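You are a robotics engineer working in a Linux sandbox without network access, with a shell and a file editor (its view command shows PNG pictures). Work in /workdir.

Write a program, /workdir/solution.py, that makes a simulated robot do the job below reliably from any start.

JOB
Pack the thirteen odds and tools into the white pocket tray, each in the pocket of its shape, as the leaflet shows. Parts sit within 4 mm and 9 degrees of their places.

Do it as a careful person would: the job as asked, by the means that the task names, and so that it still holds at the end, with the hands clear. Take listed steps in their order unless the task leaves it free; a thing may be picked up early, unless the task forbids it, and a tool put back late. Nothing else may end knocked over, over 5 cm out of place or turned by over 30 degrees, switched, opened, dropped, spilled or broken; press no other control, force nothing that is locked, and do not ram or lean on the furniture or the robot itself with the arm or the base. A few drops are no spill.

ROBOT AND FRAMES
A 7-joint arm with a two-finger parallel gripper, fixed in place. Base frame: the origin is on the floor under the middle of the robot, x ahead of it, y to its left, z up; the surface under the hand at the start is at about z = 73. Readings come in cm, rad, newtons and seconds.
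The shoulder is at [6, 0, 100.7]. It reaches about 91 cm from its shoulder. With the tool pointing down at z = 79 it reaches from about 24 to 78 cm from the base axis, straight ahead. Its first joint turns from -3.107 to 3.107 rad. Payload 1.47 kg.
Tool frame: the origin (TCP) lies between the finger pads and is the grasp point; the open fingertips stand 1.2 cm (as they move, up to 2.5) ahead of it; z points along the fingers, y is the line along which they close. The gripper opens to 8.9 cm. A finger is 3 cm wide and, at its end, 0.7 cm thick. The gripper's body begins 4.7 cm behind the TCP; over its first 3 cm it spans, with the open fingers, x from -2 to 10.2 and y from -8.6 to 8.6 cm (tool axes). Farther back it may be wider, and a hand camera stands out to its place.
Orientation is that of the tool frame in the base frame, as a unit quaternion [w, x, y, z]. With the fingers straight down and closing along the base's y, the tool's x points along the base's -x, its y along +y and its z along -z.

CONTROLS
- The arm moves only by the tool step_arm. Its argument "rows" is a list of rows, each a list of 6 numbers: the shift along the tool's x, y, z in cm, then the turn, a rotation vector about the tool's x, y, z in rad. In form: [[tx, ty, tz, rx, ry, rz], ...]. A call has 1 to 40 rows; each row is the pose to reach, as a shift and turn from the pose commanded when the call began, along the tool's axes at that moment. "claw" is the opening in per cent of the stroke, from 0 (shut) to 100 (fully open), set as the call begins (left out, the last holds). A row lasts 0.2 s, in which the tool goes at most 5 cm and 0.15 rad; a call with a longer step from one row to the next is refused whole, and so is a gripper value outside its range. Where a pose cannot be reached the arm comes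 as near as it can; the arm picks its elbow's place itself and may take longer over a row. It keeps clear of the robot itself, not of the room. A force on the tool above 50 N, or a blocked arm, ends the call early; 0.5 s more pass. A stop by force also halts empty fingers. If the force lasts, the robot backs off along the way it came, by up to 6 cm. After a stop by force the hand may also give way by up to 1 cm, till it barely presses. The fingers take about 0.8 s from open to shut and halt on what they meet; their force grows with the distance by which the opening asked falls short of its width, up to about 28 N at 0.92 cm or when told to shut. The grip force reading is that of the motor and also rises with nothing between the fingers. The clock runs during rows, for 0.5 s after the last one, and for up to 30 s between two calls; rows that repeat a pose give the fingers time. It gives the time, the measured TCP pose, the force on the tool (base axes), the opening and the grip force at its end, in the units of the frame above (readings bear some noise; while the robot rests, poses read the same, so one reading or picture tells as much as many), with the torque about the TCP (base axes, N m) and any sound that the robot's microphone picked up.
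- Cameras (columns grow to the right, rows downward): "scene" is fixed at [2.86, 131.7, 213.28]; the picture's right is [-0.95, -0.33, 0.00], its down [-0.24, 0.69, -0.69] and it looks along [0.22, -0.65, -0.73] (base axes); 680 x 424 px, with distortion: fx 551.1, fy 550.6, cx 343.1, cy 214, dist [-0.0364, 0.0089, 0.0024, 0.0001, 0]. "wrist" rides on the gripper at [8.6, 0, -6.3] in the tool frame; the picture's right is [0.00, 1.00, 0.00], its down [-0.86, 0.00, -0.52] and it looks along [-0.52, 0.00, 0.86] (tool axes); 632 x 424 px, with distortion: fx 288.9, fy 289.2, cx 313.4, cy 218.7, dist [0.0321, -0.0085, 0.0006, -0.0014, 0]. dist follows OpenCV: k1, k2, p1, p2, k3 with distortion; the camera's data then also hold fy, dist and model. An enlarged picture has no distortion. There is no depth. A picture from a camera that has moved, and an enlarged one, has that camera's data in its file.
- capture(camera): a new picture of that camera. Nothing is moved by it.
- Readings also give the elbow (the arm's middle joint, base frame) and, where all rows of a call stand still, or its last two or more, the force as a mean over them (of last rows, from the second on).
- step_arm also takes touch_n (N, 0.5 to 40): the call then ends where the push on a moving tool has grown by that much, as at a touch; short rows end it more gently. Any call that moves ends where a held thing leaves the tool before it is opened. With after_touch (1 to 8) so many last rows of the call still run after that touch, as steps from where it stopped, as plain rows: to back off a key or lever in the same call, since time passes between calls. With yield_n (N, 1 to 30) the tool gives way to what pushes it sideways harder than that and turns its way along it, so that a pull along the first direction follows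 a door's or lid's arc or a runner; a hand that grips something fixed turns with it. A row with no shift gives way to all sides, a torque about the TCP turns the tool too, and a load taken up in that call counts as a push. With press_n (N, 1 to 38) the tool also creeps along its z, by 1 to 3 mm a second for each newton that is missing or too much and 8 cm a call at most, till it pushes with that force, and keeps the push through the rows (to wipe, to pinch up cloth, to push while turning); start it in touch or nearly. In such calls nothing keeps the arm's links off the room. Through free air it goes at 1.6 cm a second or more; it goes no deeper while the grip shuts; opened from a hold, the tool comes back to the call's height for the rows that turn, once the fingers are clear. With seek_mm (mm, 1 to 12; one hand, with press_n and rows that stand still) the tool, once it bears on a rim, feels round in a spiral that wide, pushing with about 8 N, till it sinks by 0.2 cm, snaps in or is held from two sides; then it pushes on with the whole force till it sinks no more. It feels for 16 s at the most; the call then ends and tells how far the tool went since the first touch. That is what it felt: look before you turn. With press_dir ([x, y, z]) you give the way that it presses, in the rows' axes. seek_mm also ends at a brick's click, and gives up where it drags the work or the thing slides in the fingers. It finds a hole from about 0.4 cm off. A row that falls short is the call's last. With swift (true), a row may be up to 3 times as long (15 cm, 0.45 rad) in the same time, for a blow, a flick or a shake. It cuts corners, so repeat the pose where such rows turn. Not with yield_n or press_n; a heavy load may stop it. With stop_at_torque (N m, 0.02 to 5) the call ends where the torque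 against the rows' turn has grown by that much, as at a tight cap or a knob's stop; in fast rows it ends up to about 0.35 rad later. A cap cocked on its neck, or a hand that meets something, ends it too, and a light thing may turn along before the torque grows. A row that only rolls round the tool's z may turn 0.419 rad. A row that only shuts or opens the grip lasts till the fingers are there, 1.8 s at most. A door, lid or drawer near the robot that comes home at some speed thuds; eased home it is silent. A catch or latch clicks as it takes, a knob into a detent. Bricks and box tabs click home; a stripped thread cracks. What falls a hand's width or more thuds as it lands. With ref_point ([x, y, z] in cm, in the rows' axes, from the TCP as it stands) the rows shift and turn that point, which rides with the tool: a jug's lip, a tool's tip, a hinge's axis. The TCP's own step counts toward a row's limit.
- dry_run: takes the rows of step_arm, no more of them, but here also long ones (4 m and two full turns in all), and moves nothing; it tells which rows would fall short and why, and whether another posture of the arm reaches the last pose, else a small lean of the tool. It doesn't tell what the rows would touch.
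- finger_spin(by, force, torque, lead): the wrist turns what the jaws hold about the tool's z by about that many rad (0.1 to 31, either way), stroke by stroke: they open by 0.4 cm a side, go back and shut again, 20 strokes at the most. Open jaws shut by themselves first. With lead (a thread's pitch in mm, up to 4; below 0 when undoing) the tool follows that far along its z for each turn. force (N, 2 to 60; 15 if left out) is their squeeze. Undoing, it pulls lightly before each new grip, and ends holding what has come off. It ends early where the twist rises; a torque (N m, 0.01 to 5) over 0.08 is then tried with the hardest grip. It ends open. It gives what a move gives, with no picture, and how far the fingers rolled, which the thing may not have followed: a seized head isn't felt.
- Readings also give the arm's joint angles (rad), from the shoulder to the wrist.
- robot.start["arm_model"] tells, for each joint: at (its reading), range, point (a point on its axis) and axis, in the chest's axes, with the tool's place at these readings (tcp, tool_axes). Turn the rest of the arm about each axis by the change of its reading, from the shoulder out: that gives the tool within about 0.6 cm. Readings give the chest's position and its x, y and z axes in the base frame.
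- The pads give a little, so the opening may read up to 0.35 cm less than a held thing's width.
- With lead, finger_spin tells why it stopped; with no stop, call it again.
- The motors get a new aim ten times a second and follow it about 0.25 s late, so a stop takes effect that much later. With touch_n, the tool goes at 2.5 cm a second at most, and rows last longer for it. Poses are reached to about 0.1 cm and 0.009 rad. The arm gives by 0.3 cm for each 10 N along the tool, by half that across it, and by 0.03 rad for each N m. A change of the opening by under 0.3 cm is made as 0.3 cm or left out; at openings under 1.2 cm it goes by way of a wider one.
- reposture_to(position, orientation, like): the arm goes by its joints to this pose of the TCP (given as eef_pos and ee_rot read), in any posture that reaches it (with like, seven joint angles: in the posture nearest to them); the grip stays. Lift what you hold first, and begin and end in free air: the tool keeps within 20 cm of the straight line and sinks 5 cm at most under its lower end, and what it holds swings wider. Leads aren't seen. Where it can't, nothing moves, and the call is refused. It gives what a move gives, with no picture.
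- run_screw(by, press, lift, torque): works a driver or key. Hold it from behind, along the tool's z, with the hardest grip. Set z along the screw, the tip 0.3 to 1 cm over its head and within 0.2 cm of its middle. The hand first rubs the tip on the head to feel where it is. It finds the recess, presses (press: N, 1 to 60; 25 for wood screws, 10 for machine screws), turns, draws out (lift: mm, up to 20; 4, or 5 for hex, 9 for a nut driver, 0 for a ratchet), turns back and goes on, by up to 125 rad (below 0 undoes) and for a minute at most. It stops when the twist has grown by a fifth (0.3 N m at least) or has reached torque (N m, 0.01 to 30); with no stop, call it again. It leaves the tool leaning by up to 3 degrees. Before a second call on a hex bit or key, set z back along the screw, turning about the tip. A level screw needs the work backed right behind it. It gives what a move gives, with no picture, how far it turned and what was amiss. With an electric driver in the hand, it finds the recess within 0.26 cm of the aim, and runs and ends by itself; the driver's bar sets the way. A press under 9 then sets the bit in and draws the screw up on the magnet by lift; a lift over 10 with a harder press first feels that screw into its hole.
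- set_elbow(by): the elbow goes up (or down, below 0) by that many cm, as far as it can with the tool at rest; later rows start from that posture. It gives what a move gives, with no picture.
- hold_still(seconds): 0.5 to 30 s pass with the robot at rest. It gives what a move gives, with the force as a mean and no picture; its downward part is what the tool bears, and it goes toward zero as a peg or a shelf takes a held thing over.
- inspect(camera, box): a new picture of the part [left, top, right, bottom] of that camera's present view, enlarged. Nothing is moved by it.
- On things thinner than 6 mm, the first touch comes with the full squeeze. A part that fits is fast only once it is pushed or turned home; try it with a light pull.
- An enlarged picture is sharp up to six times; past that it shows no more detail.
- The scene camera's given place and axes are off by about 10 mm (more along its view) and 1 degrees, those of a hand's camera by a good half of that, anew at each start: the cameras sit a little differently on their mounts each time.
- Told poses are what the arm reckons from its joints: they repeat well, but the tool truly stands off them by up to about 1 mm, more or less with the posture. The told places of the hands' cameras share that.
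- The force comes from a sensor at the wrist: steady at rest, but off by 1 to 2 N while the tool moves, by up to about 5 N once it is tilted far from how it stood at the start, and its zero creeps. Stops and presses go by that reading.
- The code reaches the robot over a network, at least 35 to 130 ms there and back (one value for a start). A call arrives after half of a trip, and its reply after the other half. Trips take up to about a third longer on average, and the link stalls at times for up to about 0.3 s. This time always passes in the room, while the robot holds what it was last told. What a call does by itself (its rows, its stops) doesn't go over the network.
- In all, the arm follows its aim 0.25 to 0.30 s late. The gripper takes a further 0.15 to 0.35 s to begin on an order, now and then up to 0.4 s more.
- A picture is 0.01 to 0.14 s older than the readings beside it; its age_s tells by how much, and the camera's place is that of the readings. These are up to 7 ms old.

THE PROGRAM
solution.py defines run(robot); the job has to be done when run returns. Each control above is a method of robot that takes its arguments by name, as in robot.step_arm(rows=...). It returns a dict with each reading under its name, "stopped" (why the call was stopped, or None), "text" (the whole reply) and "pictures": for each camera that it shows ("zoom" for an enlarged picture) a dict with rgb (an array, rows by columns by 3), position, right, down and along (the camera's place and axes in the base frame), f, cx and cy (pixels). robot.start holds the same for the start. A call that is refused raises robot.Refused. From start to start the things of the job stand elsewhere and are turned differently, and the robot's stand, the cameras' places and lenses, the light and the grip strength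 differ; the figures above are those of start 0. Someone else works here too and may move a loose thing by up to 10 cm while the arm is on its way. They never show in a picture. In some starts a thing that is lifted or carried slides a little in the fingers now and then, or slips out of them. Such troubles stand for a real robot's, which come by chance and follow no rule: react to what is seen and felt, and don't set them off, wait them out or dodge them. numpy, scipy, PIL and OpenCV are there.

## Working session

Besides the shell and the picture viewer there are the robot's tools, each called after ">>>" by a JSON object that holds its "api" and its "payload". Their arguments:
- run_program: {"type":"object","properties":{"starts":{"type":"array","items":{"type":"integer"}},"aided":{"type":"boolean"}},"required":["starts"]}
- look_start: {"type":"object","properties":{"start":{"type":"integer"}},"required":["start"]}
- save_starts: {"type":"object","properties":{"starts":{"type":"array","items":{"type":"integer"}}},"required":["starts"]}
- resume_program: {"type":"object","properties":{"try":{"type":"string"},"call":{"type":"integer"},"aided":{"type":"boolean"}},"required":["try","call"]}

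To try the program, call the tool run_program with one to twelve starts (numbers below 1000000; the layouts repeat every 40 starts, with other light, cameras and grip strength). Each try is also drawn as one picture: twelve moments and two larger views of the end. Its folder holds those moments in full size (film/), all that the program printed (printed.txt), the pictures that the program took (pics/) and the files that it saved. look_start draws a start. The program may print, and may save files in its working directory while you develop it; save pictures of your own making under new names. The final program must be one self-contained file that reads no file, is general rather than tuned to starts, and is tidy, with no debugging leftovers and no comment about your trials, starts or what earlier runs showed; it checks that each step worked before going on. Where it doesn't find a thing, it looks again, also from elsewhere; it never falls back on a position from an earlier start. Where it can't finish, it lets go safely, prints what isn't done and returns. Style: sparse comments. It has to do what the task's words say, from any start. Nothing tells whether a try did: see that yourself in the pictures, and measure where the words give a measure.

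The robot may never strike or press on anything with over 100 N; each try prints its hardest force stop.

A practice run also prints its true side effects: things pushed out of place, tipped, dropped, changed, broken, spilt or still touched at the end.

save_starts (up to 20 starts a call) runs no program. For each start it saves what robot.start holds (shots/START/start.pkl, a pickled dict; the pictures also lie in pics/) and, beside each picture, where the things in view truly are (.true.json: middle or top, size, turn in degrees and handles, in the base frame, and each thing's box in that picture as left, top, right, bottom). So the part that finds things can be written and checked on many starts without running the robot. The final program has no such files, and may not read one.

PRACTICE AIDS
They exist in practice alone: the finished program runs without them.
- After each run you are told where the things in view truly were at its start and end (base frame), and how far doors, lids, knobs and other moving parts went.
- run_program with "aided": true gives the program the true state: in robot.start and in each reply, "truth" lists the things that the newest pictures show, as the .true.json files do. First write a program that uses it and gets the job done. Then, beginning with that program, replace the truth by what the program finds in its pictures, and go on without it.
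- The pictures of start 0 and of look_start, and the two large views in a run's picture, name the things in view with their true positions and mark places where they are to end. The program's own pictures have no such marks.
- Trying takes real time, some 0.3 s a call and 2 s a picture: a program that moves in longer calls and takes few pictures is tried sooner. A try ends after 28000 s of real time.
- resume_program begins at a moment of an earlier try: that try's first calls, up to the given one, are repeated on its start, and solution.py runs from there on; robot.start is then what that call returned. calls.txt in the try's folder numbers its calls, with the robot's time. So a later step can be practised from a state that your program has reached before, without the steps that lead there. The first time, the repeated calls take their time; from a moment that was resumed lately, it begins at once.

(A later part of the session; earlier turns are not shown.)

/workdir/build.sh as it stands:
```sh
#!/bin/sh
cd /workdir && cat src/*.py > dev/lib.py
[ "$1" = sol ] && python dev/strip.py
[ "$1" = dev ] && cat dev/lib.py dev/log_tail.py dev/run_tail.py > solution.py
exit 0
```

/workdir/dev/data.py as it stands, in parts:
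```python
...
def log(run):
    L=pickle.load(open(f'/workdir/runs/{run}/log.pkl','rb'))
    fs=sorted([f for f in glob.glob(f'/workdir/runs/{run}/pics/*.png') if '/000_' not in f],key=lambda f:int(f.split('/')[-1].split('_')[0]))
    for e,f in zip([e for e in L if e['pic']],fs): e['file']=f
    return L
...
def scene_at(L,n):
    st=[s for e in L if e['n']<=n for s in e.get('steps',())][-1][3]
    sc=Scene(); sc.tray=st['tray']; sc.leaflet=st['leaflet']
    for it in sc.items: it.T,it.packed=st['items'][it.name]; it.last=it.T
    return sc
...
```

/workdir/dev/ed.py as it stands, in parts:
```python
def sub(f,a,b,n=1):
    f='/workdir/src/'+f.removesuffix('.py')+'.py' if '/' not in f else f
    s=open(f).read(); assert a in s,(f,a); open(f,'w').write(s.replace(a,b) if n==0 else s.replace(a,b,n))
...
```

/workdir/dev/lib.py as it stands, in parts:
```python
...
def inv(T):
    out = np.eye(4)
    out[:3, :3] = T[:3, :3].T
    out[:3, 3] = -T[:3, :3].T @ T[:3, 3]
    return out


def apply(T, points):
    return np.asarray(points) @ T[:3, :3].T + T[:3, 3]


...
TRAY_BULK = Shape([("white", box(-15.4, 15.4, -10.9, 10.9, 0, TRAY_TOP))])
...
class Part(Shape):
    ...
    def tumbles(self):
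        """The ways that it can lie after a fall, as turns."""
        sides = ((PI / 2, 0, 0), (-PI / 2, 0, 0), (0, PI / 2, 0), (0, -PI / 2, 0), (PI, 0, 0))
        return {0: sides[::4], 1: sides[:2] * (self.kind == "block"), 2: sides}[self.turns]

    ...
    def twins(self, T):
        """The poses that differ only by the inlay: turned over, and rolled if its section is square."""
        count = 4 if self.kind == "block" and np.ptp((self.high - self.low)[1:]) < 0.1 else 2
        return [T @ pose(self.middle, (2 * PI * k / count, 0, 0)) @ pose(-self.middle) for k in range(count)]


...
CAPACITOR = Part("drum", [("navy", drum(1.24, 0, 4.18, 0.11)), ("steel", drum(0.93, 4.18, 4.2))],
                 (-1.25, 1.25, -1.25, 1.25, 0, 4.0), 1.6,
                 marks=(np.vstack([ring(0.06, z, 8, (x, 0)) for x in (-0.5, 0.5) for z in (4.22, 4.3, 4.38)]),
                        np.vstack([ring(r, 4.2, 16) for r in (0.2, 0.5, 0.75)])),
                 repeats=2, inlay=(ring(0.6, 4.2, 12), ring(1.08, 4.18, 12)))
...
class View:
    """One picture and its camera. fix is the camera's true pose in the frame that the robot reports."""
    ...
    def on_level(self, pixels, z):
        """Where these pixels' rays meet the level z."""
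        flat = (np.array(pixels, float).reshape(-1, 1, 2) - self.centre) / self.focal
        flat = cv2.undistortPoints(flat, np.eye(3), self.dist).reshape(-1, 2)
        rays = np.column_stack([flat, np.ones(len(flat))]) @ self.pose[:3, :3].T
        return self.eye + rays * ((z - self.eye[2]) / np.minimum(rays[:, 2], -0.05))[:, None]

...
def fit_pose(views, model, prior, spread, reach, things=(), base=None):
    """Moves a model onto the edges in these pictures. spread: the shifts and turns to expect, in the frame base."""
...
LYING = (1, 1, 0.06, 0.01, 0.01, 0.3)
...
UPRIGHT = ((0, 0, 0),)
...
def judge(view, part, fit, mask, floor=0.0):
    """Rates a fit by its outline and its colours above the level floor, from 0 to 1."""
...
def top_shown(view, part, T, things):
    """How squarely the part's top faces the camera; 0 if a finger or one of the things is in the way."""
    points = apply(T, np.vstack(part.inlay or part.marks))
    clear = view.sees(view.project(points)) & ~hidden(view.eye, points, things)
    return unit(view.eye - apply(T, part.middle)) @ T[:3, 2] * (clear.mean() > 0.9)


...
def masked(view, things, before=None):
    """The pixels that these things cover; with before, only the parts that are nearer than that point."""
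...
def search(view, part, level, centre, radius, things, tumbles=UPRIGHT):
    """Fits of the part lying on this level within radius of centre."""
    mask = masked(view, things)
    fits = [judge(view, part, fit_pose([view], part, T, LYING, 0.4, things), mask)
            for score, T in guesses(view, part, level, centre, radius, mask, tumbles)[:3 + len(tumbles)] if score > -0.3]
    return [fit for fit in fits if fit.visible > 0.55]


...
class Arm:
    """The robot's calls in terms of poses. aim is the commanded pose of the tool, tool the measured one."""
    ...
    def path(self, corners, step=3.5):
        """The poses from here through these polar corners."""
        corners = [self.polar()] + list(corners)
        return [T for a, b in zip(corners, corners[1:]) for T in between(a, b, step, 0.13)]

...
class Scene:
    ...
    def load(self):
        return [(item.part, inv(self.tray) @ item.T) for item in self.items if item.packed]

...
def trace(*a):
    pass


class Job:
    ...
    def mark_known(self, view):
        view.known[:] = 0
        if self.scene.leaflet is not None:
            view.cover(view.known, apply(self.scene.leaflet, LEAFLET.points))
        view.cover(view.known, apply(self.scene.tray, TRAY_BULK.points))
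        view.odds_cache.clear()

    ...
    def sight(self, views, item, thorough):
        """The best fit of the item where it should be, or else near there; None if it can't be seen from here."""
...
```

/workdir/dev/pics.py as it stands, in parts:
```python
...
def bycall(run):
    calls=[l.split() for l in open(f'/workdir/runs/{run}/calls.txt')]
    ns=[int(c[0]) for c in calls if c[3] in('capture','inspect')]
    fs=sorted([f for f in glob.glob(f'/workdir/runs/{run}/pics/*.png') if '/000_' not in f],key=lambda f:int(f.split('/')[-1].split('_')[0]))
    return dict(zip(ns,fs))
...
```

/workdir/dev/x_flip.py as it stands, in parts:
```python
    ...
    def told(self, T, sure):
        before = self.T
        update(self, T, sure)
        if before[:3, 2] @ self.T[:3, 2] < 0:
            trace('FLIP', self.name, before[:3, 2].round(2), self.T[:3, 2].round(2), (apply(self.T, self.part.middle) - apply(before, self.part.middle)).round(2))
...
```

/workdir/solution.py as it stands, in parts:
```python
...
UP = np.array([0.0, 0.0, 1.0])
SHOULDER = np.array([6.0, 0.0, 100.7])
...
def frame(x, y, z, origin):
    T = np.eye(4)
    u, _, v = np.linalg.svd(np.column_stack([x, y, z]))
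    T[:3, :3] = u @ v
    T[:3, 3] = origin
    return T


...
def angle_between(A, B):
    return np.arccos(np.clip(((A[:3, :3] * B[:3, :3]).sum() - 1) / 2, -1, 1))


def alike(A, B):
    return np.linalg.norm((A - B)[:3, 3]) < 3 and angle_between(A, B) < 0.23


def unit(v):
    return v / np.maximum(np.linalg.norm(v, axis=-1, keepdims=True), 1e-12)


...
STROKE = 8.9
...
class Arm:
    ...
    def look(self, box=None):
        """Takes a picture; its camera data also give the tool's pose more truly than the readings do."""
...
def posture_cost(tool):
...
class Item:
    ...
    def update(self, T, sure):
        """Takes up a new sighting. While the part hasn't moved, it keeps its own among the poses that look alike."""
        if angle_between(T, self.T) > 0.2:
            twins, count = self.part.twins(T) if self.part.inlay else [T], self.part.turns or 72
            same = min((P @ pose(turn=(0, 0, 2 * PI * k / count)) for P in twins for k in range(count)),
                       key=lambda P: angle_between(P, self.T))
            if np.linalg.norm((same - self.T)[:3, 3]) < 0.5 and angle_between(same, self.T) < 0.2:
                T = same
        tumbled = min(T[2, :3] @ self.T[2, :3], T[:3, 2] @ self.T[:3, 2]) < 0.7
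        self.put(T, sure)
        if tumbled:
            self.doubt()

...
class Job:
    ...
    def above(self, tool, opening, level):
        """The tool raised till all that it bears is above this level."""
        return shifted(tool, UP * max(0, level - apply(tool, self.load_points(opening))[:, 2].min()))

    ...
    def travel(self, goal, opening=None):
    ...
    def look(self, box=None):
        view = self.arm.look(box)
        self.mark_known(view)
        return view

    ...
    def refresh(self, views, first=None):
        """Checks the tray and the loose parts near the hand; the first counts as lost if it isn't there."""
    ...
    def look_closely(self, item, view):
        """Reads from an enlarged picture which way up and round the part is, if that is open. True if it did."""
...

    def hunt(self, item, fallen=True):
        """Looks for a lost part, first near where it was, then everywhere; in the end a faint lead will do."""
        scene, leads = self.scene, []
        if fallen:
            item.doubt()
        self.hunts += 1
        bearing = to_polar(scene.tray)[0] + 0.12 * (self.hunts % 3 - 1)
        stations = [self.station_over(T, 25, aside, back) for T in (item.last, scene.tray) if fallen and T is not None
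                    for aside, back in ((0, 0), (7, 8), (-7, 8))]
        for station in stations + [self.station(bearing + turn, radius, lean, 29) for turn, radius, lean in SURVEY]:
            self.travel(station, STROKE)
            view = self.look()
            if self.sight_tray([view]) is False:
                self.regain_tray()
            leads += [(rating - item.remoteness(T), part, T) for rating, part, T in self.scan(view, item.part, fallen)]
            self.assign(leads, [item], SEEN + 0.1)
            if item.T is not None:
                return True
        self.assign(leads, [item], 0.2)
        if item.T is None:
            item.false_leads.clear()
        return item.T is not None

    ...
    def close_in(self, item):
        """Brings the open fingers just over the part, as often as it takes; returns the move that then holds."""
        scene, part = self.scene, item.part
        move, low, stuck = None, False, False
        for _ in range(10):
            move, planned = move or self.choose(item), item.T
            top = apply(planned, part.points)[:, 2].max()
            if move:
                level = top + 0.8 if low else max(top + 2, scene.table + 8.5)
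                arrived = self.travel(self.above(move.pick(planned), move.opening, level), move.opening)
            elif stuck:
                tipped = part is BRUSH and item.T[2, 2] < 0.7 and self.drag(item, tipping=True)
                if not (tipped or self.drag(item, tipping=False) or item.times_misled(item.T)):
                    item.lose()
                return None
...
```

View /tmp/a.png

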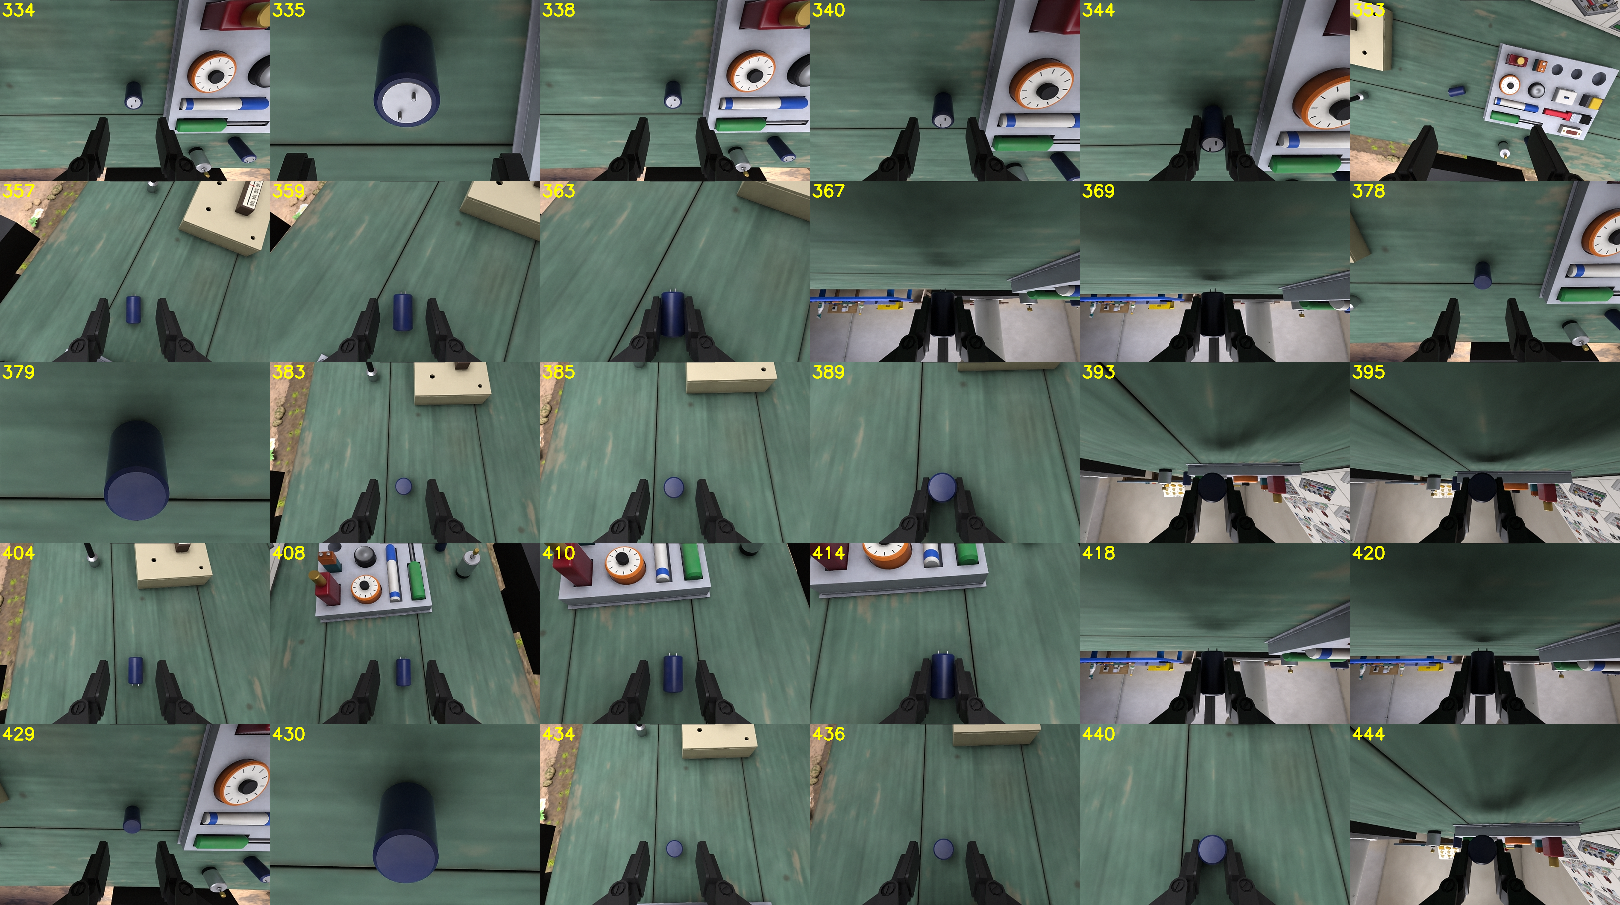

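```bash
cd /workdir && sed -n 80,140p dev/data.py; sed -n 1,75p src/d_arm.py; ls runs/062_start358 runs/062_start358/pics | head -20; cat runs/062_start358/pics/$(ls runs/062_start358/pics | grep json | sed -n 20p); sed -n 388,406p runs/062_start358/calls.txt | cut -c1-260
```

```text
def job_at(L,n):
    j=Job.__new__(Job); j.scene=scene_at(L,n); j.held=None; return j
def at(L,n): return [e for e in L if e['n']==n][0]
def against(sc,view,rims=True,tray=True):
    import copy
    view=copy.copy(view);view.odds_cache={}
    if tray: view.known=1-masked(view,[(TRAY_BULK,sc.tray)])|masked(view,sc.things())
    view.blind=view.blind.copy()
    if rims:
        for ring in TRAY.rings:
            pts=np.linspace(ring,np.roll(ring,-1,0),6,axis=1).reshape(-1,2)
            cv2.polylines(view.blind,[(16*view.project(apply(sc.tray,np.c_[pts,np.full(len(pts),TRAY_TOP)]))).astype(np.int32)],True,1,3,shift=4)
    return view


# ---------------------------------------------------------------- the arm

STROKE = 8.9
CAMERA_PITCH = 0.544
CAMERA = pose((8.6, 0, -6.3), (0, -CAMERA_PITCH, 0)) @ pose(turn=(0, 0, PI / 2))


def tip_depth(opening):
    """How far the fingertips stand ahead of the TCP."""
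    return np.sqrt(5.5 ** 2 - ((opening - 1.8) / 2) ** 2) - 2.97


def finger_hulls(opening):
    """Convex pieces of both fingers in the tool frame, a little oversize."""
    tip, gap = tip_depth(opening), opening / 2
    plate = box(-1.65, 1.65, gap - 0.12, gap + 0.85, tip - 1.6, tip + 0.12)
    shank = box(-1.7, 1.7, gap - 0.12, gap + 1.25, tip - 5.0, tip - 1.0)
    knuckle = np.vstack([box(-1.9, 1.9, gap + 0.3, gap + 2.0, tip - 5.5, tip - 3.5),
                         box(-1.9, 1.9, gap + 0.3, gap + 4.6, tip - 7.0, tip - 5.2)])
    return [piece * (1, side, 1) for piece in (plate, shank, knuckle) for side in (1, -1)]


def pad_frame(tool, opening):
    """The frame in the middle of the pads: y the way they close, z upward."""
    level = unit(np.cross(tool[:3, 1], UP))
    return frame(level, tool[:3, 1], np.cross(level, tool[:3, 1]), apply(tool, (0, 0, tip_depth(opening) - 0.8)))


def to_polar(T):
    """A tool pose as bearing, radius and height about the first joint, its lean, and its twist (0: camera outward)."""
    offset = T[:3, 3] - SHOULDER
    bearing = heading(offset)
    local = pose(turn=(0, 0, -bearing)) @ T
    axis = np.cross(-UP, local[:3, 2])
    lean = unit(axis) * np.arctan2(np.linalg.norm(axis), -local[2, 2])
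    twist = heading((pose(turn=-lean) @ local)[:3, 0])
    return np.array([bearing, np.hypot(*offset[:2]), T[2, 3], lean[0], lean[1], twist])


def from_polar(polar):
    bearing, radius, z, lean_x, lean_y, twist = polar
    return (pose((*SHOULDER[:2], z), (0, 0, bearing)) @ pose((radius, 0, 0), (lean_x, lean_y, 0))
            @ pose(turn=(0, 0, twist)) @ pose(turn=(PI, 0, 0)))


def between(a, b, step, turn):
    """Poses after a up to b, both polar, so that the wrist never passes its stop."""
    length = np.linalg.norm([(b[0] - a[0]) * max(a[1], b[1]), b[1] - a[1], b[2] - a[2]])
    angle = np.hypot(abs(b[0] - a[0] + b[5] - a[5]) + 0.3 * abs(b[0] - a[0]), np.linalg.norm(b[3:5] - a[3:5]))
    count = int(max(1, np.ceil(length / step), np.ceil(angle / turn)))
    return [from_polar(a + (b - a) * (i + 1) / count) for i in range(count)]


def straight(A, B, step, turn=0.1):
    change = turn_of(inv(A) @ B)
    shift = B[:3, 3] - A[:3, 3]
    count = int(max(1, np.ceil(np.linalg.norm(shift) / step), np.ceil(np.linalg.norm(change) / turn)))
    return [shifted(A @ pose(turn=change * t), shift * t) for t in (np.arange(count) + 1) / count]


class Arm:
    """The robot's calls in terms of poses. aim is the commanded pose of the tool, tool the measured one."""

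    def __init__(self, robot):
        self.robot = robot
        self.offset, self.fix, self.gain = np.zeros(3), np.eye(4), np.ones(3)
        self.slipped_at = None
        self.note(robot.start)
        self.aim = self.tool
        self.mount = inv(self.tool) @ View(robot.start["pictures"]["wrist"]).told

    def note(self, reply):
        w, x, y, z = reply["ee_rot"]
runs/062_start358:
calls.txt
film
film.png
pics
printed.txt
solution.py

runs/062_start358/pics:
000_scene.json
000_scene.png
000_wrist.json
000_wrist.png
006_wrist.json
006_wrist.png
008_wrist.json
008_wrist.png
011_wrist.json
011_wrist.png
013_wrist.json
{"position": [40.32, -6.97, 85.25], "right": [-0.9998, -0.0223, 0.0021], "down": [-0.018, 0.8551, 0.5183], "along": [-0.0133, 0.5181, -0.8552], "f": 288.9, "cx": 313.4, "cy": 218.7, "fy": 289.2, "dist": [0.0321, -0.0085, 0.0006, -0.0014, 0], "model": "radial", "age_s": 0.033}388 492.2 s step_arm
389 492.3 s capture
390 493.8 s step_arm
391 493.8 s dry_run
392 498.2 s step_arm
393 498.2 s capture
394 499.9 s step_arm
395 499.9 s capture
396 500.9 s step_arm
397 502.5 s step_arm
398 504.1 s step_arm
399 506.6 s step_arm
400 507.7 s set_elbow
401 507.8 s dry_run
402 507.8 s dry_run
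403 512.6 s step_arm
404 512.6 s capture
405 512.9 s dry_run
406 512.9 s dry_run
```

```bash
cd /workdir && sed -n 60,117p src/b_parts.py; grep -n "CAPACITOR" -A8 src/b_models.py | head -40; sed -n 1,200p src/c_vision.py
```

```text
        return [T @ pose(self.middle, (2 * PI * k / count, 0, 0)) @ pose(-self.middle) for k in range(count)]


SCREWDRIVER = Part("rod", [("green", rod([(-7.52, 0.9), (-7.25, 1.2), (-0.3, 1.2), (0.5, 0.7)], 1.2)),
                           ("steel", rod([(0.5, 0.22), (6.5, 0.22), (7.45, 0.08)], 1.2, 12))],
                   (-6.0, -0.4, -1.2, 1.2, 0, 2.4), 1.3)
BRUSH = Part("block", [("red", box(-6.38, 0.2, -0.8, 0.8, 0.3, 1.44, 0.3)),
                       ("red", box(-0.25, 1.1, -1.24, 1.24, 0.18, 1.58, 0.25)),
                       ("steel", box(0.8, 3.44, -1.3, 1.3, 0.14, 1.66, 0.05)),
                       ("black", box(3.44, 6.44, -1.2, 1.2, 0.17, 1.63))],
             (-0.2, 3.0, -1.3, 1.3, 0.1, 1.7), 0.8)
MARKER = Part("rod", [("white", rod([(-5.98, 0.76), (-5.8, 0.95), (2.23, 0.95)], 0.95)),
                      ("blue", rod([(-5.57, 0.965), (-4.58, 0.965)], 0.95)),
                      ("blue", rod([(2.23, 1.0), (5.9, 1.0), (6.03, 0.88)], 0.95))],
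              (-2.5, 2.5, -0.95, 0.95, 0, 1.9), 0.9)
FUSE_HOLDER = Part("block", [("white", block(5.6, 2.4, 0, 2.38, 0.12)), ("brick", block(3.2, 1.2, 2.38, 2.4))],
                   (-2.8, 2.8, -1.2, 1.2, 0, 2.4), 1.2, inlay=(block(2, 0.4, 2.4, 2.4), block(3, 1.8, 2.4, 2.4)))
TIMER = Part("drum", [("orange", lathe([(0, 2.37), (0.22, 2.59), (2.21, 2.59), (2.42, 2.38)])),
                      ("white", drum(2.24, 2.42, 2.44)), ("black", drum(0.78, 2.44, 3.1, 0.08, sides=24))],
             (-2.6, 2.6, -2.6, 2.6, 0, 2.3), 1.1,
             marks=(ring(1.8, 2.44, 12), ring(1.8, 2.44, 60)), repeats=12)
BUZZER = Part("drum", [("black", drum(2.0, 0, 1.92)), ("steel", drum(1.65, 1.92, 2.15))],
              (-2, 2, -2, 2, 0, 1.9), 1.0, inlay=(ring(1.0, 2.15, 12), ring(1.85, 1.92, 12)))
CHARGER = Part("block", [("white", block(4.8, 3.6, 0, 2.8, 0.3)), ("black", block(1.3, 0.6, 2.8, 2.81))],
               (-2.4, 2.4, -1.8, 1.8, 0.2, 2.6), 1.2,
               marks=(box(-0.3, 0.3, 0.1, 0.15, 2.81, 2.81), box(-1.3, 1.3, -0.5, 0.5, 2.8, 2.8)), repeats=1,
               inlay=(block(0.6, 0.2, 2.8, 2.8), block(2.6, 1.6, 2.8, 2.8)))
TRANSFORMER = Part("block", [("iron", block(3.96, 2.96, 0, 3.14)),
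                             ("yellow", cut(block(2.56, 2.97, 2, 3.6, 0.38), 3.14, 4))],
                   (-2, 2, -1.5, 1.5, 0, 3.0), 1.3)
BOTTLE = Part("block", [("wine", block(4.17, 2.17, 0, 5.02, 0.25)), ("gold", drum(0.8, 5.02, 6.8, 0.08, sides=24))],
              (-2.1, 2.1, -1.1, 1.1, 0.2, 4.8), 1.6)
BATTERY = Part("block", [("teal", cut(block(2.58, 1.68, 0, 4.54, 0.16), 0, 3.35)),
                         ("copper", cut(block(2.58, 1.68, 0, 4.54, 0.16), 3.35, 5)),
                         ("steel", drum(0.34, 4.54, 4.8, 0.05, (0.63, 0), 12)),
                         ("steel", drum(0.27, 4.54, 4.8, 0.05, (-0.63, 0), 12))],
               (-1.3, 1.3, -0.85, 0.85, 0.1, 4.4), 1.6,
               marks=(ring(0.3, 4.8, 12, (0.64, 0)), ring(0.55, 4.55, 12, (0.64, 0))), repeats=1)
CAPACITOR = Part("drum", [("navy", drum(1.24, 0, 4.18, 0.11)), ("steel", drum(0.93, 4.18, 4.2))],
                 (-1.25, 1.25, -1.25, 1.25, 0, 4.0), 1.6,
                 marks=(np.vstack([ring(0.06, z, 8, (x, 0)) for x in (-0.5, 0.5) for z in (4.22, 4.3, 4.38)]),
                        np.vstack([ring(r, 4.2, 16) for r in (0.2, 0.5, 0.75)])),
                 repeats=2, inlay=(ring(0.6, 4.2, 12), ring(1.08, 4.18, 12)))
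MOTOR = Part("drum", [("black", drum(1.6, 0, 0.7)), ("can", drum(1.6, 0.7, 3.77, 0.14)),
                      ("can", drum(0.15, 3.77, 4.69, sides=8)), ("gold", drum(0.44, 4.69, 5.25, 0.05, sides=12))],
             (-1.6, 1.6, -1.6, 1.6, 0, 3.6), 1.6)

# The stub aerial is no part of the job, but stands high and is easily knocked over.
AERIAL = Part("drum", [("steel", lathe([(0, 1.15), (1.0, 1.15), (1.6, 0.7)])),
                       ("black", drum(0.6, 1.6, 7, 0.1, sides=20))], (0,) * 6, 0)
AERIAL_BULK = Shape([("black", drum(1.3, 0, 7, sides=12))])

# The leaflet's steps: name, part, and its pocket's x, y and turn on the tray.
STEPS = [("screwdriver", SCREWDRIVER, -5.96, -8.2, 0), ("brush", BRUSH, 7, -4, 0), ("marker", MARKER, -7.5, -4, 0),
         ("fuse holder", FUSE_HOLDER, 9.5, -8.2, 0), ("timer", TIMER, -10.8, 1.2, 0), ("buzzer", BUZZER, -3.5, 1.2, 0),
         ("charger", CHARGER, 4, 1.2, 0), ("transformer", TRANSFORMER, 11.2, 1.2, 0), ("bottle", BOTTLE, -11, 7.4, 0),
         ("battery", BATTERY, -5.2, 7.4, PI / 2), ("first capacitor", CAPACITOR, 0, 7.4, 0),
         ("second capacitor", CAPACITOR, 5.2, 7.4, 0), ("motor", MOTOR, 11.2, 7.4, 0)]


# ---------------------------------------------------------------- pictures

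class View:
    """One picture and its camera. fix is the camera's true pose in the frame that the robot reports."""

    def __init__(self, picture, fix=None, gain=1.0):
        self.rgb = np.ascontiguousarray(picture["rgb"][..., :3])
        self.balance(gain)
        self.size = np.array(self.rgb.shape[1::-1])
        self.f = float(picture["f"])
        self.focal = np.array([self.f, picture.get("fy", self.f)])
        self.centre = np.array([picture["cx"], picture["cy"]])
        self.dist = np.array(picture.get("dist", np.zeros(5)), float)
        self.told = frame(picture["right"], picture["down"], picture["along"], picture["position"])
        self.pose = self.told if fix is None else self.told @ fix
        self.blind = np.zeros(self.rgb.shape[:2], np.uint8)
        self.known = np.zeros_like(self.blind)
        self.odds_cache = {}

    def balance(self, gain):
        """Scales the colour channels; one that is at its limit stays the brightest."""
        rgb = self.rgb * np.float32(gain)
        self.smooth = cv2.GaussianBlur(np.where(self.rgb > 252, rgb.max(2, keepdims=True), rgb), (0, 0), 0.7)

    @property
    def eye(self):
        return self.pose[:3, 3]

    def project(self, points):
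        local = (np.asarray(points) - self.eye) @ self.pose[:3, :3]
        depth = np.maximum(local[..., 2], 0.5)
        x, y = np.clip(local[..., 0] / depth, -9, 9), np.clip(local[..., 1] / depth, -9, 9)
        if self.dist.any():
            k1, k2, p1, p2, k3 = self.dist
            r = np.minimum(x * x + y * y, 2.5)
            gain = 1 + r * (k1 + r * (k2 + r * k3))
            x, y = (x * gain + 2 * p1 * x * y + p2 * (r + 2 * x * x), y * gain + p1 * (r + 2 * y * y) + 2 * p2 * x * y)
        return np.stack([x, y], -1) * self.focal + self.centre

    def on_level(self, pixels, z):
        """Where these pixels' rays meet the level z."""
        flat = (np.array(pixels, float).reshape(-1, 1, 2) - self.centre) / self.focal
        flat = cv2.undistortPoints(flat, np.eye(3), self.dist).reshape(-1, 2)
        rays = np.column_stack([flat, np.ones(len(flat))]) @ self.pose[:3, :3].T
        return self.eye + rays * ((z - self.eye[2]) / np.minimum(rays[:, 2], -0.05))[:, None]

    def pick(self, image, uv):
        col = np.clip(uv[..., 0] + 0.5, 0, self.size[0] - 1).astype(int)
        row = np.clip(uv[..., 1] + 0.5, 0, self.size[1] - 1).astype(int)
        return image[row, col]

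    def sees(self, uv):
        return ((uv > 2) & (uv < self.size - 3)).all(-1) & (self.pick(self.blind, uv) == 0)

    def sample(self, uv, image=None):
        uv = uv.astype(np.float32)
        return cv2.remap(self.smooth if image is None else image, uv[..., 0], uv[..., 1], cv2.INTER_LINEAR,
                         borderMode=cv2.BORDER_REPLICATE)

    def cover(self, mask, points):
        hull = cv2.convexHull(np.clip(self.project(points), -3000, 3000).astype(np.int32))
        cv2.fillConvexPoly(mask, hull, 1)

    def without(self, loops):
        """A copy that is blind to these closed lines."""
        view = copy.copy(self)
        view.blind = self.blind.copy()
        lines = [np.linspace(loop, np.roll(loop, -1, 0), 6, axis=1).reshape(-1, 3) for loop in loops]
        cv2.polylines(view.blind, [(16 * self.project(line)).astype(np.int32) for line in lines], True, 1, 3, shift=4)
        return view

    def against(self, ground):
        """A copy in which colours have to stand out from the pixels of this mask."""
        view = copy.copy(self)
        view.known, view.odds_cache = 1 - ground, {}
        return view

    def cells(self):
        return colour_cell(self.smooth).astype(np.int16)

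    def odds(self, colour, lit=0.5):
        """For each colour cell, the log odds that it shows this material rather than just anything in the picture."""
        if not self.odds_cache:
            common = np.bincount(self.cells[(self.blind | self.known) == 0], minlength=np.prod(CELLS))
            self.odds_cache["common"] = blur_cells(np.float32(common / max(common.sum(), 1))) + 0.05 / len(common)
        if (colour, lit) not in self.odds_cache:
            share = np.clip(lit, 0.04, 0.96)
            table = np.log(np.array([1 - share, share]) @ PALETTE[colour] / self.odds_cache["common"] + 1e-9)
            self.odds_cache[colour, lit] = np.float32(np.clip(table, -3, 3))
        return self.odds_cache[colour, lit]


def hidden(eye, points, things, grow=0.1):
    """Which points lie behind one of these (shape, pose) pairs."""
    out = np.zeros(len(points), bool)
    rays = points - eye
    for shape, T in things:
        to_middle = apply(T, shape.middle) - eye
        near = np.linalg.norm(np.cross(unit(rays), to_middle), axis=1) < shape.radius + grow
        if near.any():
            out[near] |= shape.cast(apply(inv(T), eye), rays[near] @ T[:3, :3], grow)[0] < 1
    return out


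def find_edges(view, uv, normal, reach, colours=None):
    """Looks along each normal for an edge: between the given colours, or else from dark to bright."""
    s = np.arange(-np.ceil(reach) - 2, np.ceil(reach) + 2.1, 0.5)
    line = uv[:, None] + s[:, None] * normal[:, None]
    rgb = view.sample(line)
    step = rgb[:, 4:] - rgb[:, :-4]
    level = (rgb[:, 4:] + rgb[:, :-4]).mean(2) / 2
    size = np.maximum(step.min(2), 0) * 1.7 if colours is None else np.linalg.norm(step, axis=2)
    strength = size / np.sqrt(level + 30) * 11
    worth = np.log(np.minimum(strength, 70) + 1e-3) - 0.5 * (s[2:-2] / (0.7 * reach)) ** 2
    fits = np.zeros_like(size)
    if colours is None:
        bright = rgb.min(2)
        fits = -6 * np.maximum(0, 0.9 - bright[:, 4:] / (bright[:, len(s) // 2:].max(1, keepdims=True) + 1))
    else:
        for own, sign in ((0, -1), (1, 1)):
            for colour in set(colours[own]) - {-1}:
                rows = colours[own] == colour
                inner, outer = (view.odds(colour)[view.pick(view.cells, line[rows, 2:-2] + k * sign * normal[rows, None])]
                                for k in (2.0, -2.5))
                fits[rows] += 0.35 * np.minimum(inner, 1) + 0.25 * np.clip(inner - outer, -2, 3)
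    worth += fits
    worth[:, 1:-1][(size[:, 1:-1] < size[:, 2:]) | (size[:, 1:-1] < size[:, :-2])] = -99
    k = worth[:, 1:-1].argmax(1) + 1
    i = np.arange(len(k))
    a, b, c = size[i, k - 1], size[i, k], size[i, k + 1]
    offset = s[k + 2] + 0.25 * np.clip((a - c) / np.minimum(a - 2 * b + c, -1e-6), -1, 1)
    found = uv + offset[:, None] * normal
    weight = np.clip((strength[i, k] - 7) / 18, 0, 1) * np.clip(1 + fits[i, k], 0, 1) * (worth[i, k] > -50)
    return found, weight * view.sees(found)


class Fit:
    """A pose, the share of its visible outline that the pictures bear out, and how many points of it show."""

    def __init__(self, T, support=0.0, seen=0):
        self.T, self.support, self.seen = T, support, seen
        self.rating = self.visible = 0.0


def match_outline(view, model, T, reach, things):
    """The model's visible outline points, each with its normal in the picture, the edge found there and its trust."""
    local, across, colours = model.outline(apply(inv(T), view.eye), view.f, 420)
    points = apply(T, local)
    uv = view.project(points)
    keep = view.sees(uv)
    keep[keep] = ~hidden(view.eye, points[keep], things)
    if keep.sum() < 8:
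        return None
    points, uv, across = points[keep], uv[keep], across[keep] @ T[:3, :3].T
    normal = unit(view.project(points + 0.02 * across) - uv)
    if colours is None:
        along = unit(view.project(points + 0.02 * np.cross(across, T[:3, 2])) - uv)
        normal = unit(normal - along * (normal * along).sum(1, keepdims=True))
    return local[keep], normal, *find_edges(view, uv, normal, reach, None if colours is None else colours[:, keep])


def fit_pose(views, model, prior, spread, reach, things=(), base=None):
    """Moves a model onto the edges in these pictures. spread: the shifts and turns to expect, in the frame base."""
    middle = apply(prior, model.middle)
    base = pose(middle) if base is None else base
    spin = np.r_[0, 0, 0, base[:3, :3].T @ prior[:3, :3] @ model.axis]
    firm = np.diag(1 / np.array(spread, float) ** 2) + 1e5 * np.outer(spin, spin)
    scales = np.array([view.f / np.linalg.norm(middle - view.eye) for view in views])
    finest = np.maximum(1.6, 0.035 * scales)
    widest = np.maximum(reach * scales, finest)
    count = 2 + int(np.log(widest / finest).max() / 0.4)
    x = np.zeros(6)

    def placed(x):
        return base @ pose(x[:3], x[3:]) @ inv(base) @ prior

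    def misses(x):
        return np.concatenate([((views[k].project(apply(placed(x), local)) - found) * normal).sum(1)
                               for k, (local, normal, found, _) in matches.items()])

    for reaches in [*np.geomspace(widest, finest, count), finest]:
        matches = {k: match for k, view in enumerate(views)
                   if (match := match_outline(view, model, placed(x), reaches[k], things))}
        if not matches:
            return Fit(placed(x))
        source = np.concatenate([np.full(len(match[0]), k) for k, match in matches.items()])
        trust = np.concatenate([match[3] for match in matches.values()])
        miss = misses(x)
        slope = np.column_stack([(misses(x + d) - miss) / 1e-4 for d in np.eye(6) * 1e-4])
        noise = (np.maximum(0.5, 0.02 * scales[source]) * np.maximum(1, np.sqrt(np.bincount(source) / 60))[source])
        step = np.zeros(6)
        for _ in range(4):
            weight = trust / (1 + ((miss + slope @ step) / (0.35 * reaches[source])) ** 2) ** 2 / noise ** 2
            step = -np.linalg.solve(slope.T @ (slope * weight[:, None]) + firm, slope.T @ (weight * miss) + firm @ x)
        x = x + step
    close = np.exp(-0.5 * (misses(x) / (0.55 * finest[source])) ** 2)
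    return Fit(placed(x), float((np.minimum(1, 2 * trust) * close).mean()), len(source))
```

```bash
cd /workdir && sed -n 75,181p src/d_arm.py | grep -n "def view" -A16; cat > dev/t_flip.py <<'E'
import sys; sys.path.insert(0,'/workdir/dev')
from pics import *
import lib
L=log('063_start358'); e=[e for e in L if 'tool' in e][-1]
fix,gain,mount=e['fix'],e.get('gain'),e['mount']
sc=scene_at(L,e['n'])
F=bycall('062_start358')
def view(n,opening):
    p=json.load(open(F[n][:-3]+'json')); p['rgb']=cv2.imread(F[n])[:,:,::-1]
    v=View(p,fix,gain)
    v.reading=v.told@inv(mount); v.tool=v.reading
    a=Arm.__new__(Arm);a.mount=mount;a.fix=fix;a.gain=gain;a.reading=v.reading;a.opening=opening
    return a.view(p)
j=Job.__new__(Job); j.scene=sc; j.held=None
it=[i for i in sc.items if i.name=='first capacitor'][0]
for n in (353,357,404,408,410):
    v=view(n,4.9 if n>353 else 8.9); j.mark_known(v)
    c=v.on_level([v.centre],sc.table)[0]
    fits=search(v,CAPACITOR,sc.table,c,25,sc.things(it)+[(TRAY_BULK,sc.tray)],UPRIGHT+CAPACITOR.tumbles())
    print(n)
    for f in sorted(fits,key=lambda f:-f.rating)[:3]:
        print('  ',round(f.rating,2),round(f.support,2),apply(f.T,CAPACITOR.middle).round(2),f.T[:3,2].round(2))
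    best=max(fits,key=lambda f:f.rating)
    for P in CAPACITOR.twins(best.T):
        it.T=P; it.sure=False
        things=sc.things(it)+[(TRAY_BULK,sc.tray)]
        f0=judge(v,CAPACITOR,fit_pose([v],CAPACITOR,P,LYING,0.4,things),masked(v,things,apply(P,CAPACITOR.middle)))
        f=j.sight([v],it,True)
        print('  twin',P[:3,2].round(2),'own',round(f0.rating,2),round(f0.support,2),'-> sight',round(f.rating,2),f.T[:3,2].round(2),'shown',round(top_shown(v,CAPACITOR,P,things),2))
E
./build.sh; python dev/t_flip.py
```

```text
93:    def view(self, picture):
94-        view = View(picture, self.fix, self.gain)
95-        view.tool, view.reading = view.told @ inv(self.mount), self.reading
96-        for piece in finger_hulls(self.opening):
97-            view.cover(view.blind, apply(view.tool, piece))
98-        return view
99-
100-    def look(self, box=None):
101-        """Takes a picture; its camera data also give the tool's pose more truly than the readings do."""
102-        if box is None:
103-            view = self.view(self.robot.capture(camera="wrist")["pictures"]["wrist"])
104-            self.offset = (view.tool - self.reading)[:3, 3]
105-            self.aim = self.tool = view.tool
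106-            return view
107-        return self.view(self.robot.inspect(camera="wrist", box=[int(v) for v in box])["pictures"]["zoom"])
353
   0.61 0.74 [44.27 16.74 74.16] [ 0.43 -0.9   0.  ]
   0.44 0.5 [44.66 17.3  75.04] [ 0. -0. -1.]
   0.29 0.35 [44.8  16.03 75.04] [-0. -0. -1.]
  twin [ 0.43 -0.9   0.  ] own 0.6 0.74 -> sight 0.6 [ 0.44 -0.9   0.  ] shown 0.26
  twin [-0.43  0.9  -0.  ] own 0.69 0.89 -> sight 0.69 [-0.43  0.9  -0.  ] shown -0.26
357
   0.83 0.93 [44.21 16.75 74.16] [-0.43  0.9   0.  ]
   0.33 0.37 [44.04 17.51 75.05] [ 0. -0. -1.]
   0.22 0.25 [44.3  16.23 75.04] [ 0. -0. -1.]
  twin [-0.43  0.9   0.  ] own 0.83 0.93 -> sight 0.83 [-0.43  0.9   0.  ] shown 0.04
  twin [ 0.43 -0.9  -0.  ] own 0.41 0.9 -> sight 0.83 [-0.43  0.9   0.  ] shown -0.04
404
   0.72 0.81 [44.02 18.76 74.18] [-0.07 -1.   -0.  ]
   0.34 0.4 [44.13 19.54 75.04] [-0. -0. -1.]
   0.29 0.34 [43.74 18.13 75.04] [ 0. -0. -1.]
  twin [-0.07 -1.   -0.  ] own 0.73 0.81 -> sight 0.73 [-0.06 -1.   -0.  ] shown -0.03
  twin [0.07 1.   0.  ] own 0.57 0.85 -> sight 0.57 [0.08 1.   0.  ] shown 0.03
408
   0.8 0.9 [44.01 18.78 74.15] [-0.08 -1.    0.  ]
   0.27 0.3 [43.85 19.44 75.04] [ 0. -0. -1.]
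   0.26 0.3 [43.98 18.01 75.03] [-0. -0. -1.]
  twin [-0.08 -1.    0.  ] own 0.81 0.9 -> sight 0.81 [-0.08 -1.    0.  ] shown 0.04
  twin [ 0.08  1.   -0.  ] own 0.39 0.88 -> sight 0.8 [ 0.07  1.   -0.  ] shown -0.04
410
   0.78 0.88 [43.98 18.8  74.13] [-0.07 -1.   -0.  ]
   0.23 0.26 [43.75 19.36 75.04] [-0.  0. -1.]
  twin [-0.07 -1.   -0.  ] own 0.8 0.89 -> sight 0.8 [-0.07 -1.   -0.  ] shown 0.05
  twin [0.07 1.   0.  ] own 0.39 0.88 -> sight 0.78 [ 0.07  1.   -0.  ] shown -0.05
```

```bash
cd /workdir && cat dev/ed.py dev/x_drop.py dev/mk.py dev/run_tail.py; sed -n 1,40p dev/judge.py; cat dev/drops.py | head -40
```

```text
def sub(f,a,b,n=1):
    f='/workdir/src/'+f.removesuffix('.py')+'.py' if '/' not in f else f
    s=open(f).read(); assert a in s,(f,a); open(f,'w').write(s.replace(a,b) if n==0 else s.replace(a,b,n))
def between(f,a,b,new):
    f='/workdir/src/'+f.removesuffix('.py')+'.py' if '/' not in f else f
    s=open(f).read(); i=s.index(a); j=s.index(b,i) if b else len(s); open(f,'w').write(s[:i]+new+s[j:])


def hooks(job):
    rng = np.random.default_rng(int(abs(job.arm.joints[0]) * 1e4) + SEED)
    done, deliver = set(), job.deliver

    def dropping(item, move):
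        arm, scene = job.arm, job.scene
        if not move.home or item.name in done or (ONLY and item.name not in ONLY):
            return deliver(item, move)
        done.add(item.name)
        goal = job.above(scene.target(move) @ inv(job.grip), move.width, scene.table + TRAY_TOP + 2)
        poses = arm.path(job.route(goal, arm.opening))
        way = np.array([np.linalg.norm((T - arm.aim)[:2, 3]) for T in poses])
        u = rng.uniform()
        if u < EARLY:
            n = rng.integers(1, max(2, (way < 4).sum() + 1))
        elif u < 0.85:
            n = min((way < rng.uniform(5, 20)).sum(), len(poses) - 1)
        else:
            n = int(len(poses) * rng.uniform(0.6, 0.95))
        arm.follow(poses[:max(n - 1, 1)], settle=0)
        if arm.stopped:
            return False
        arm.follow((poses[max(n - 1, 1):] + poses[-1:] * 3)[:3], move.width + 1.0, settle=0)
        arm.slipped_at = arm.tool
        trace('DROP', item.name, apply(arm.tool @ job.grip, item.part.middle).round(1))
        return False
    job.deliver = dropping


SEED, ONLY, EARLY = 0, (), 0.35
import sys
s=''.join(open(f'/workdir/dev/{n}.py').read() for n in('lib','log_tail','run_tail'))
open('/workdir/solution.py','w').write(s.replace('#HOOKS',open(f'/workdir/dev/{sys.argv[1]}.py').read()+'\n'+'\n'.join(sys.argv[2:])+'\n\n'))


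_trace = []


def trace(*a):
    _trace.append(' '.join(str(x) for x in (_spy.n, *a)))
    if LOG:
        LOG[-1].setdefault('trace', []).append(a)


def _state(job):
    s = job.scene
    return dict(tray=s.tray, leaflet=s.leaflet, items={i.name: (i.T, i.packed) for i in s.items},
                held=job.held and (job.held.name, job.grip))


def _wrap(name):
    f = getattr(Job, name)

    def g(self, *a, **k):
        before = _state(self)
        e = LOG[-1] if LOG else {}
        out = f(self, *a, **k)
        if name == 'take':
            e = LOG[-1]
        e.setdefault('steps', []).append((name, [getattr(x, 'name', None) for x in a], before, _state(self)))
        return out
    setattr(Job, name, g)


for _n in ('sight_held', 'seated', 'refresh', 'take'):
    _wrap(_n)


def hooks(job):
    pass


#HOOKS
def run(robot):
    global _spy
    import time
    np.set_printoptions(suppress=True, linewidth=200, legacy='1.25')
    _spy = _Spy(robot)
    try:
        job = Job(_spy)
        hooks(job)
        job.run()
    finally:
        _dump()
        open('trace.txt', 'w').write('\n'.join(_trace) + '\n')
        print('cpu', round(time.process_time()), 'calls', _spy.n)
"""verdict per run from the last truth seen + trace summary (aided runs)"""
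import sys,os; sys.path.insert(0,'/workdir/dev')
from data import *
def verdict(things):
    tray=tpose([t for t in things if 'tray' in t['name']][0]);bad=[];worst=0
    for name,P,x,y,turn in STEPS:
        seat=tray@pose((x,y,TRAY_TOP-P.depth),(0,0,turn));mid=apply(seat,P.middle)
        ts=[t for t in things if NAMES.get(t['name']) is P]
        if not ts: bad.append(name+' unseen');continue
        t=min(ts,key=lambda t:np.linalg.norm(t['centre']-mid));d=np.linalg.norm(t['centre']-mid)
        n=P.repeats or P.turns;a=abs(np.degrees(wrap(np.radians(t['yaw'])-heading(seat[:3,0]),2*PI/n))) if n else 0
        worst=max(worst,d)
        if d>.35 or a>8 or t['tilt']>5: bad.append(f'{name} {d:.1f}cm {a:.0f}deg tilt {t["tilt"]}')
    return bad or f'ALL IN ({worst:.2f})'
for pat in sys.argv[1:]:
  for r in sorted(map(os.path.basename,glob.glob(f'/workdir/runs/{pat}*' if '_' not in pat else f'/workdir/runs/{pat}')),key=lambda r:(r[:3],int(r.split('start')[1].split('_')[0]))):
    tr=open(f'/workdir/runs/{r}/trace.txt').read().split('\n')
    order=[]
    for l in tr:
        w=l.split()
        if len(w)>2 and w[1]=='move':
            nm=' '.join(w[2:4]) if w[2] in('fuse','first','second') else w[2]
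            if not order or order[-1]!=nm: order.append(nm)
    cnt=lambda k:sum(k in l for l in tr)
    L=pickle.load(open(f'/workdir/runs/{r}/log.pkl','rb'));th=[t for e in [e for e in L if e['call']=='capture'][-2:] for t in e['out'].get('truth') or ()]
    print(r,verdict(th) if any('tray' in t['name'] for t in th) else '-','order ok' if order==[s[0] for s in STEPS] else order,{k.strip():cnt(k) for k in('slipped',' slid ','lowered','askew','no room',' dry ','tray lost','reposture','down False',' short ') if cnt(k)},open(f'/workdir/runs/{r}/printed.txt').read().strip()[-200:].replace('\n',' | '))
import sys,os; sys.path.insert(0,'/workdir/dev')
from data import *
tot=ok=0
for pat in sys.argv[1:]:
 for r in sorted(map(os.path.basename,glob.glob(f'/workdir/runs/{pat}*'))):
  L=pickle.load(open(f'/workdir/runs/{r}/log.pkl','rb'))
  tr=[(e['n'],t) for e in L for t in e.get('trace',())]
  ev=[(n,t[1]) for n,t in tr if t[0]=='slipped']
  trays=[(e['n'],tpose(t)) for e in L if e['call']=='capture' for t in e['out'].get('truth') or () if 'tray' in t['name']]
  print(r)
  for n,nm in ev:
    P=ITEM[nm];k=[s[0] for s in STEPS].index(nm)
    later=[s[0] for s in STEPS[k+1:]]
    end=min([m for m,t in tr if m>n and t[0] in('move','no move') and t[1] in later]+[L[-1]['n']])
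    tray=[T for m,T in trays if m<=n][-1];seat=tray@pose((*STEPS[k][2:4],TRAY_TOP-P.depth));mid=apply(seat,P.middle)
    seen=[(e['n'],t) for e in L if n+3<=e['n'] and e['call']=='capture' for t in e['out'].get('truth') or () if NAMES.get(t['name']) is P]
    was=[s for e in L if e['n']<=n for s in e.get('steps',())][-1][3]['items']
    if P is CAPACITOR:
        o=was['first capacitor' if k==11 else 'second capacitor'][0]
        if o is not None: seen=[(m,t) for m,t in seen if np.linalg.norm(t['centre']-apply(o,P.middle))>1]
    if not seen: print('  ',n,nm,'never seen');tot+=1;continue
    t=seen[0][1];loc=apply(inv(tray),t['centre']);u=[t for m,t in seen if m<=end]
    tray2=[T for m,T in trays if m<=end][-1];mid=apply(tray2@inv(tray),mid)
    good=bool(u) and np.linalg.norm(u[-1]['centre']-mid)<.4 and (u[-1]['tilt']<8 or P is MARKER)
    c=lambda k:sum(n<=m<end and t[0]==k for m,t in tr)
    tot+=1;ok+=good
    print('  ','ok  ' if good else 'FAIL',n,nm[:11].ljust(11),'at',loc.round(1),'tilt',t['tilt'],'calls',end-n,{k:c(k) for k in('found','move','no move','lowered','no room','short') if c(k)>(k in('found','move','lowered'))})
print(ok,'/',tot)
```

```bash
cd /workdir && cat dev/x_marker.py; python - <<'E'
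import sys; sys.path.insert(0,'dev')
from ed import *
sub('e_plan','''While the part hasn't moved, it keeps its own among the poses that look alike."""''','''While the part has hardly moved, it keeps its own among the poses that look alike."""''')
sub('e_plan','''            if np.linalg.norm((same - self.T)[:3, 3]) < 0.5 and angle_between(same, self.T) < 0.2:
''','''            slack = 3 if abs(self.T[2, 2]) < 0.5 else 1
            if np.linalg.norm((same - self.T)[:3, 3]) < 0.5 * slack and angle_between(same, self.T) < 0.2 * slack:
''')
sub('f_job','''    def hunt(self, item, fallen=True):''','''    def look_along(self, item):
        """Looks at an end of a part that has fallen on its side, since from above its top and bottom are alike."""
        for side in (1, -1):
            if item.ends_read or abs(item.T[2, 2]) > 0.5:
                return
            middle, axis = apply(item.T, item.part.middle), unit(item.T[:3, 2] * (1, 1, 0))
            axis = axis * side * np.copysign(1, axis @ (middle - SHOULDER))
            tool = self.above(frame(axis, np.cross(axis, UP), -UP, middle + 3 * axis), STROKE, self.scene.table + 8.5)
            if posture_cost(tool) < np.inf and self.travel(tool, STROKE):
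                view = self.look()
                if self.refresh([view]):
                    self.look_closely(item, view)
                    trace('along', item.name, side, item.ends_read, item.T[:3, 2].round(2))

    def hunt(self, item, fallen=True):''')
sub('f_job','''        move, low, stuck = None, False, False
        for _ in range(10):
            move, planned''','''        move, low, stuck = None, False, False
        self.look_along(item)
        for _ in range(10):
            move, planned''')
E
cat > dev/x_ends.py <<'E'
E
cat dev/x_drop.py > dev/x_ends.py; cat >> dev/x_ends.py <<'E'
_drop = hooks
ONLY = ('fuse holder', 'buzzer', 'charger', 'first capacitor', 'second capacitor')


def hooks(job):
    _drop(job)
    pack = job.pack
    job.pack = lambda item: pack(item) if item.name in ONLY else None
    job.pack.__name__ = 'pack'
    job.inspect = lambda: None
E
./build.sh && python dev/mk.py x_ends && python -c "import ast;ast.parse(open('/workdir/solution.py').read())"
```

```text
def hooks(job):
    item = job.scene.items[2]
    job.inspect = lambda: None
    pack = job.pack
    job.pack = lambda it: pack(it) if it is item else None
```

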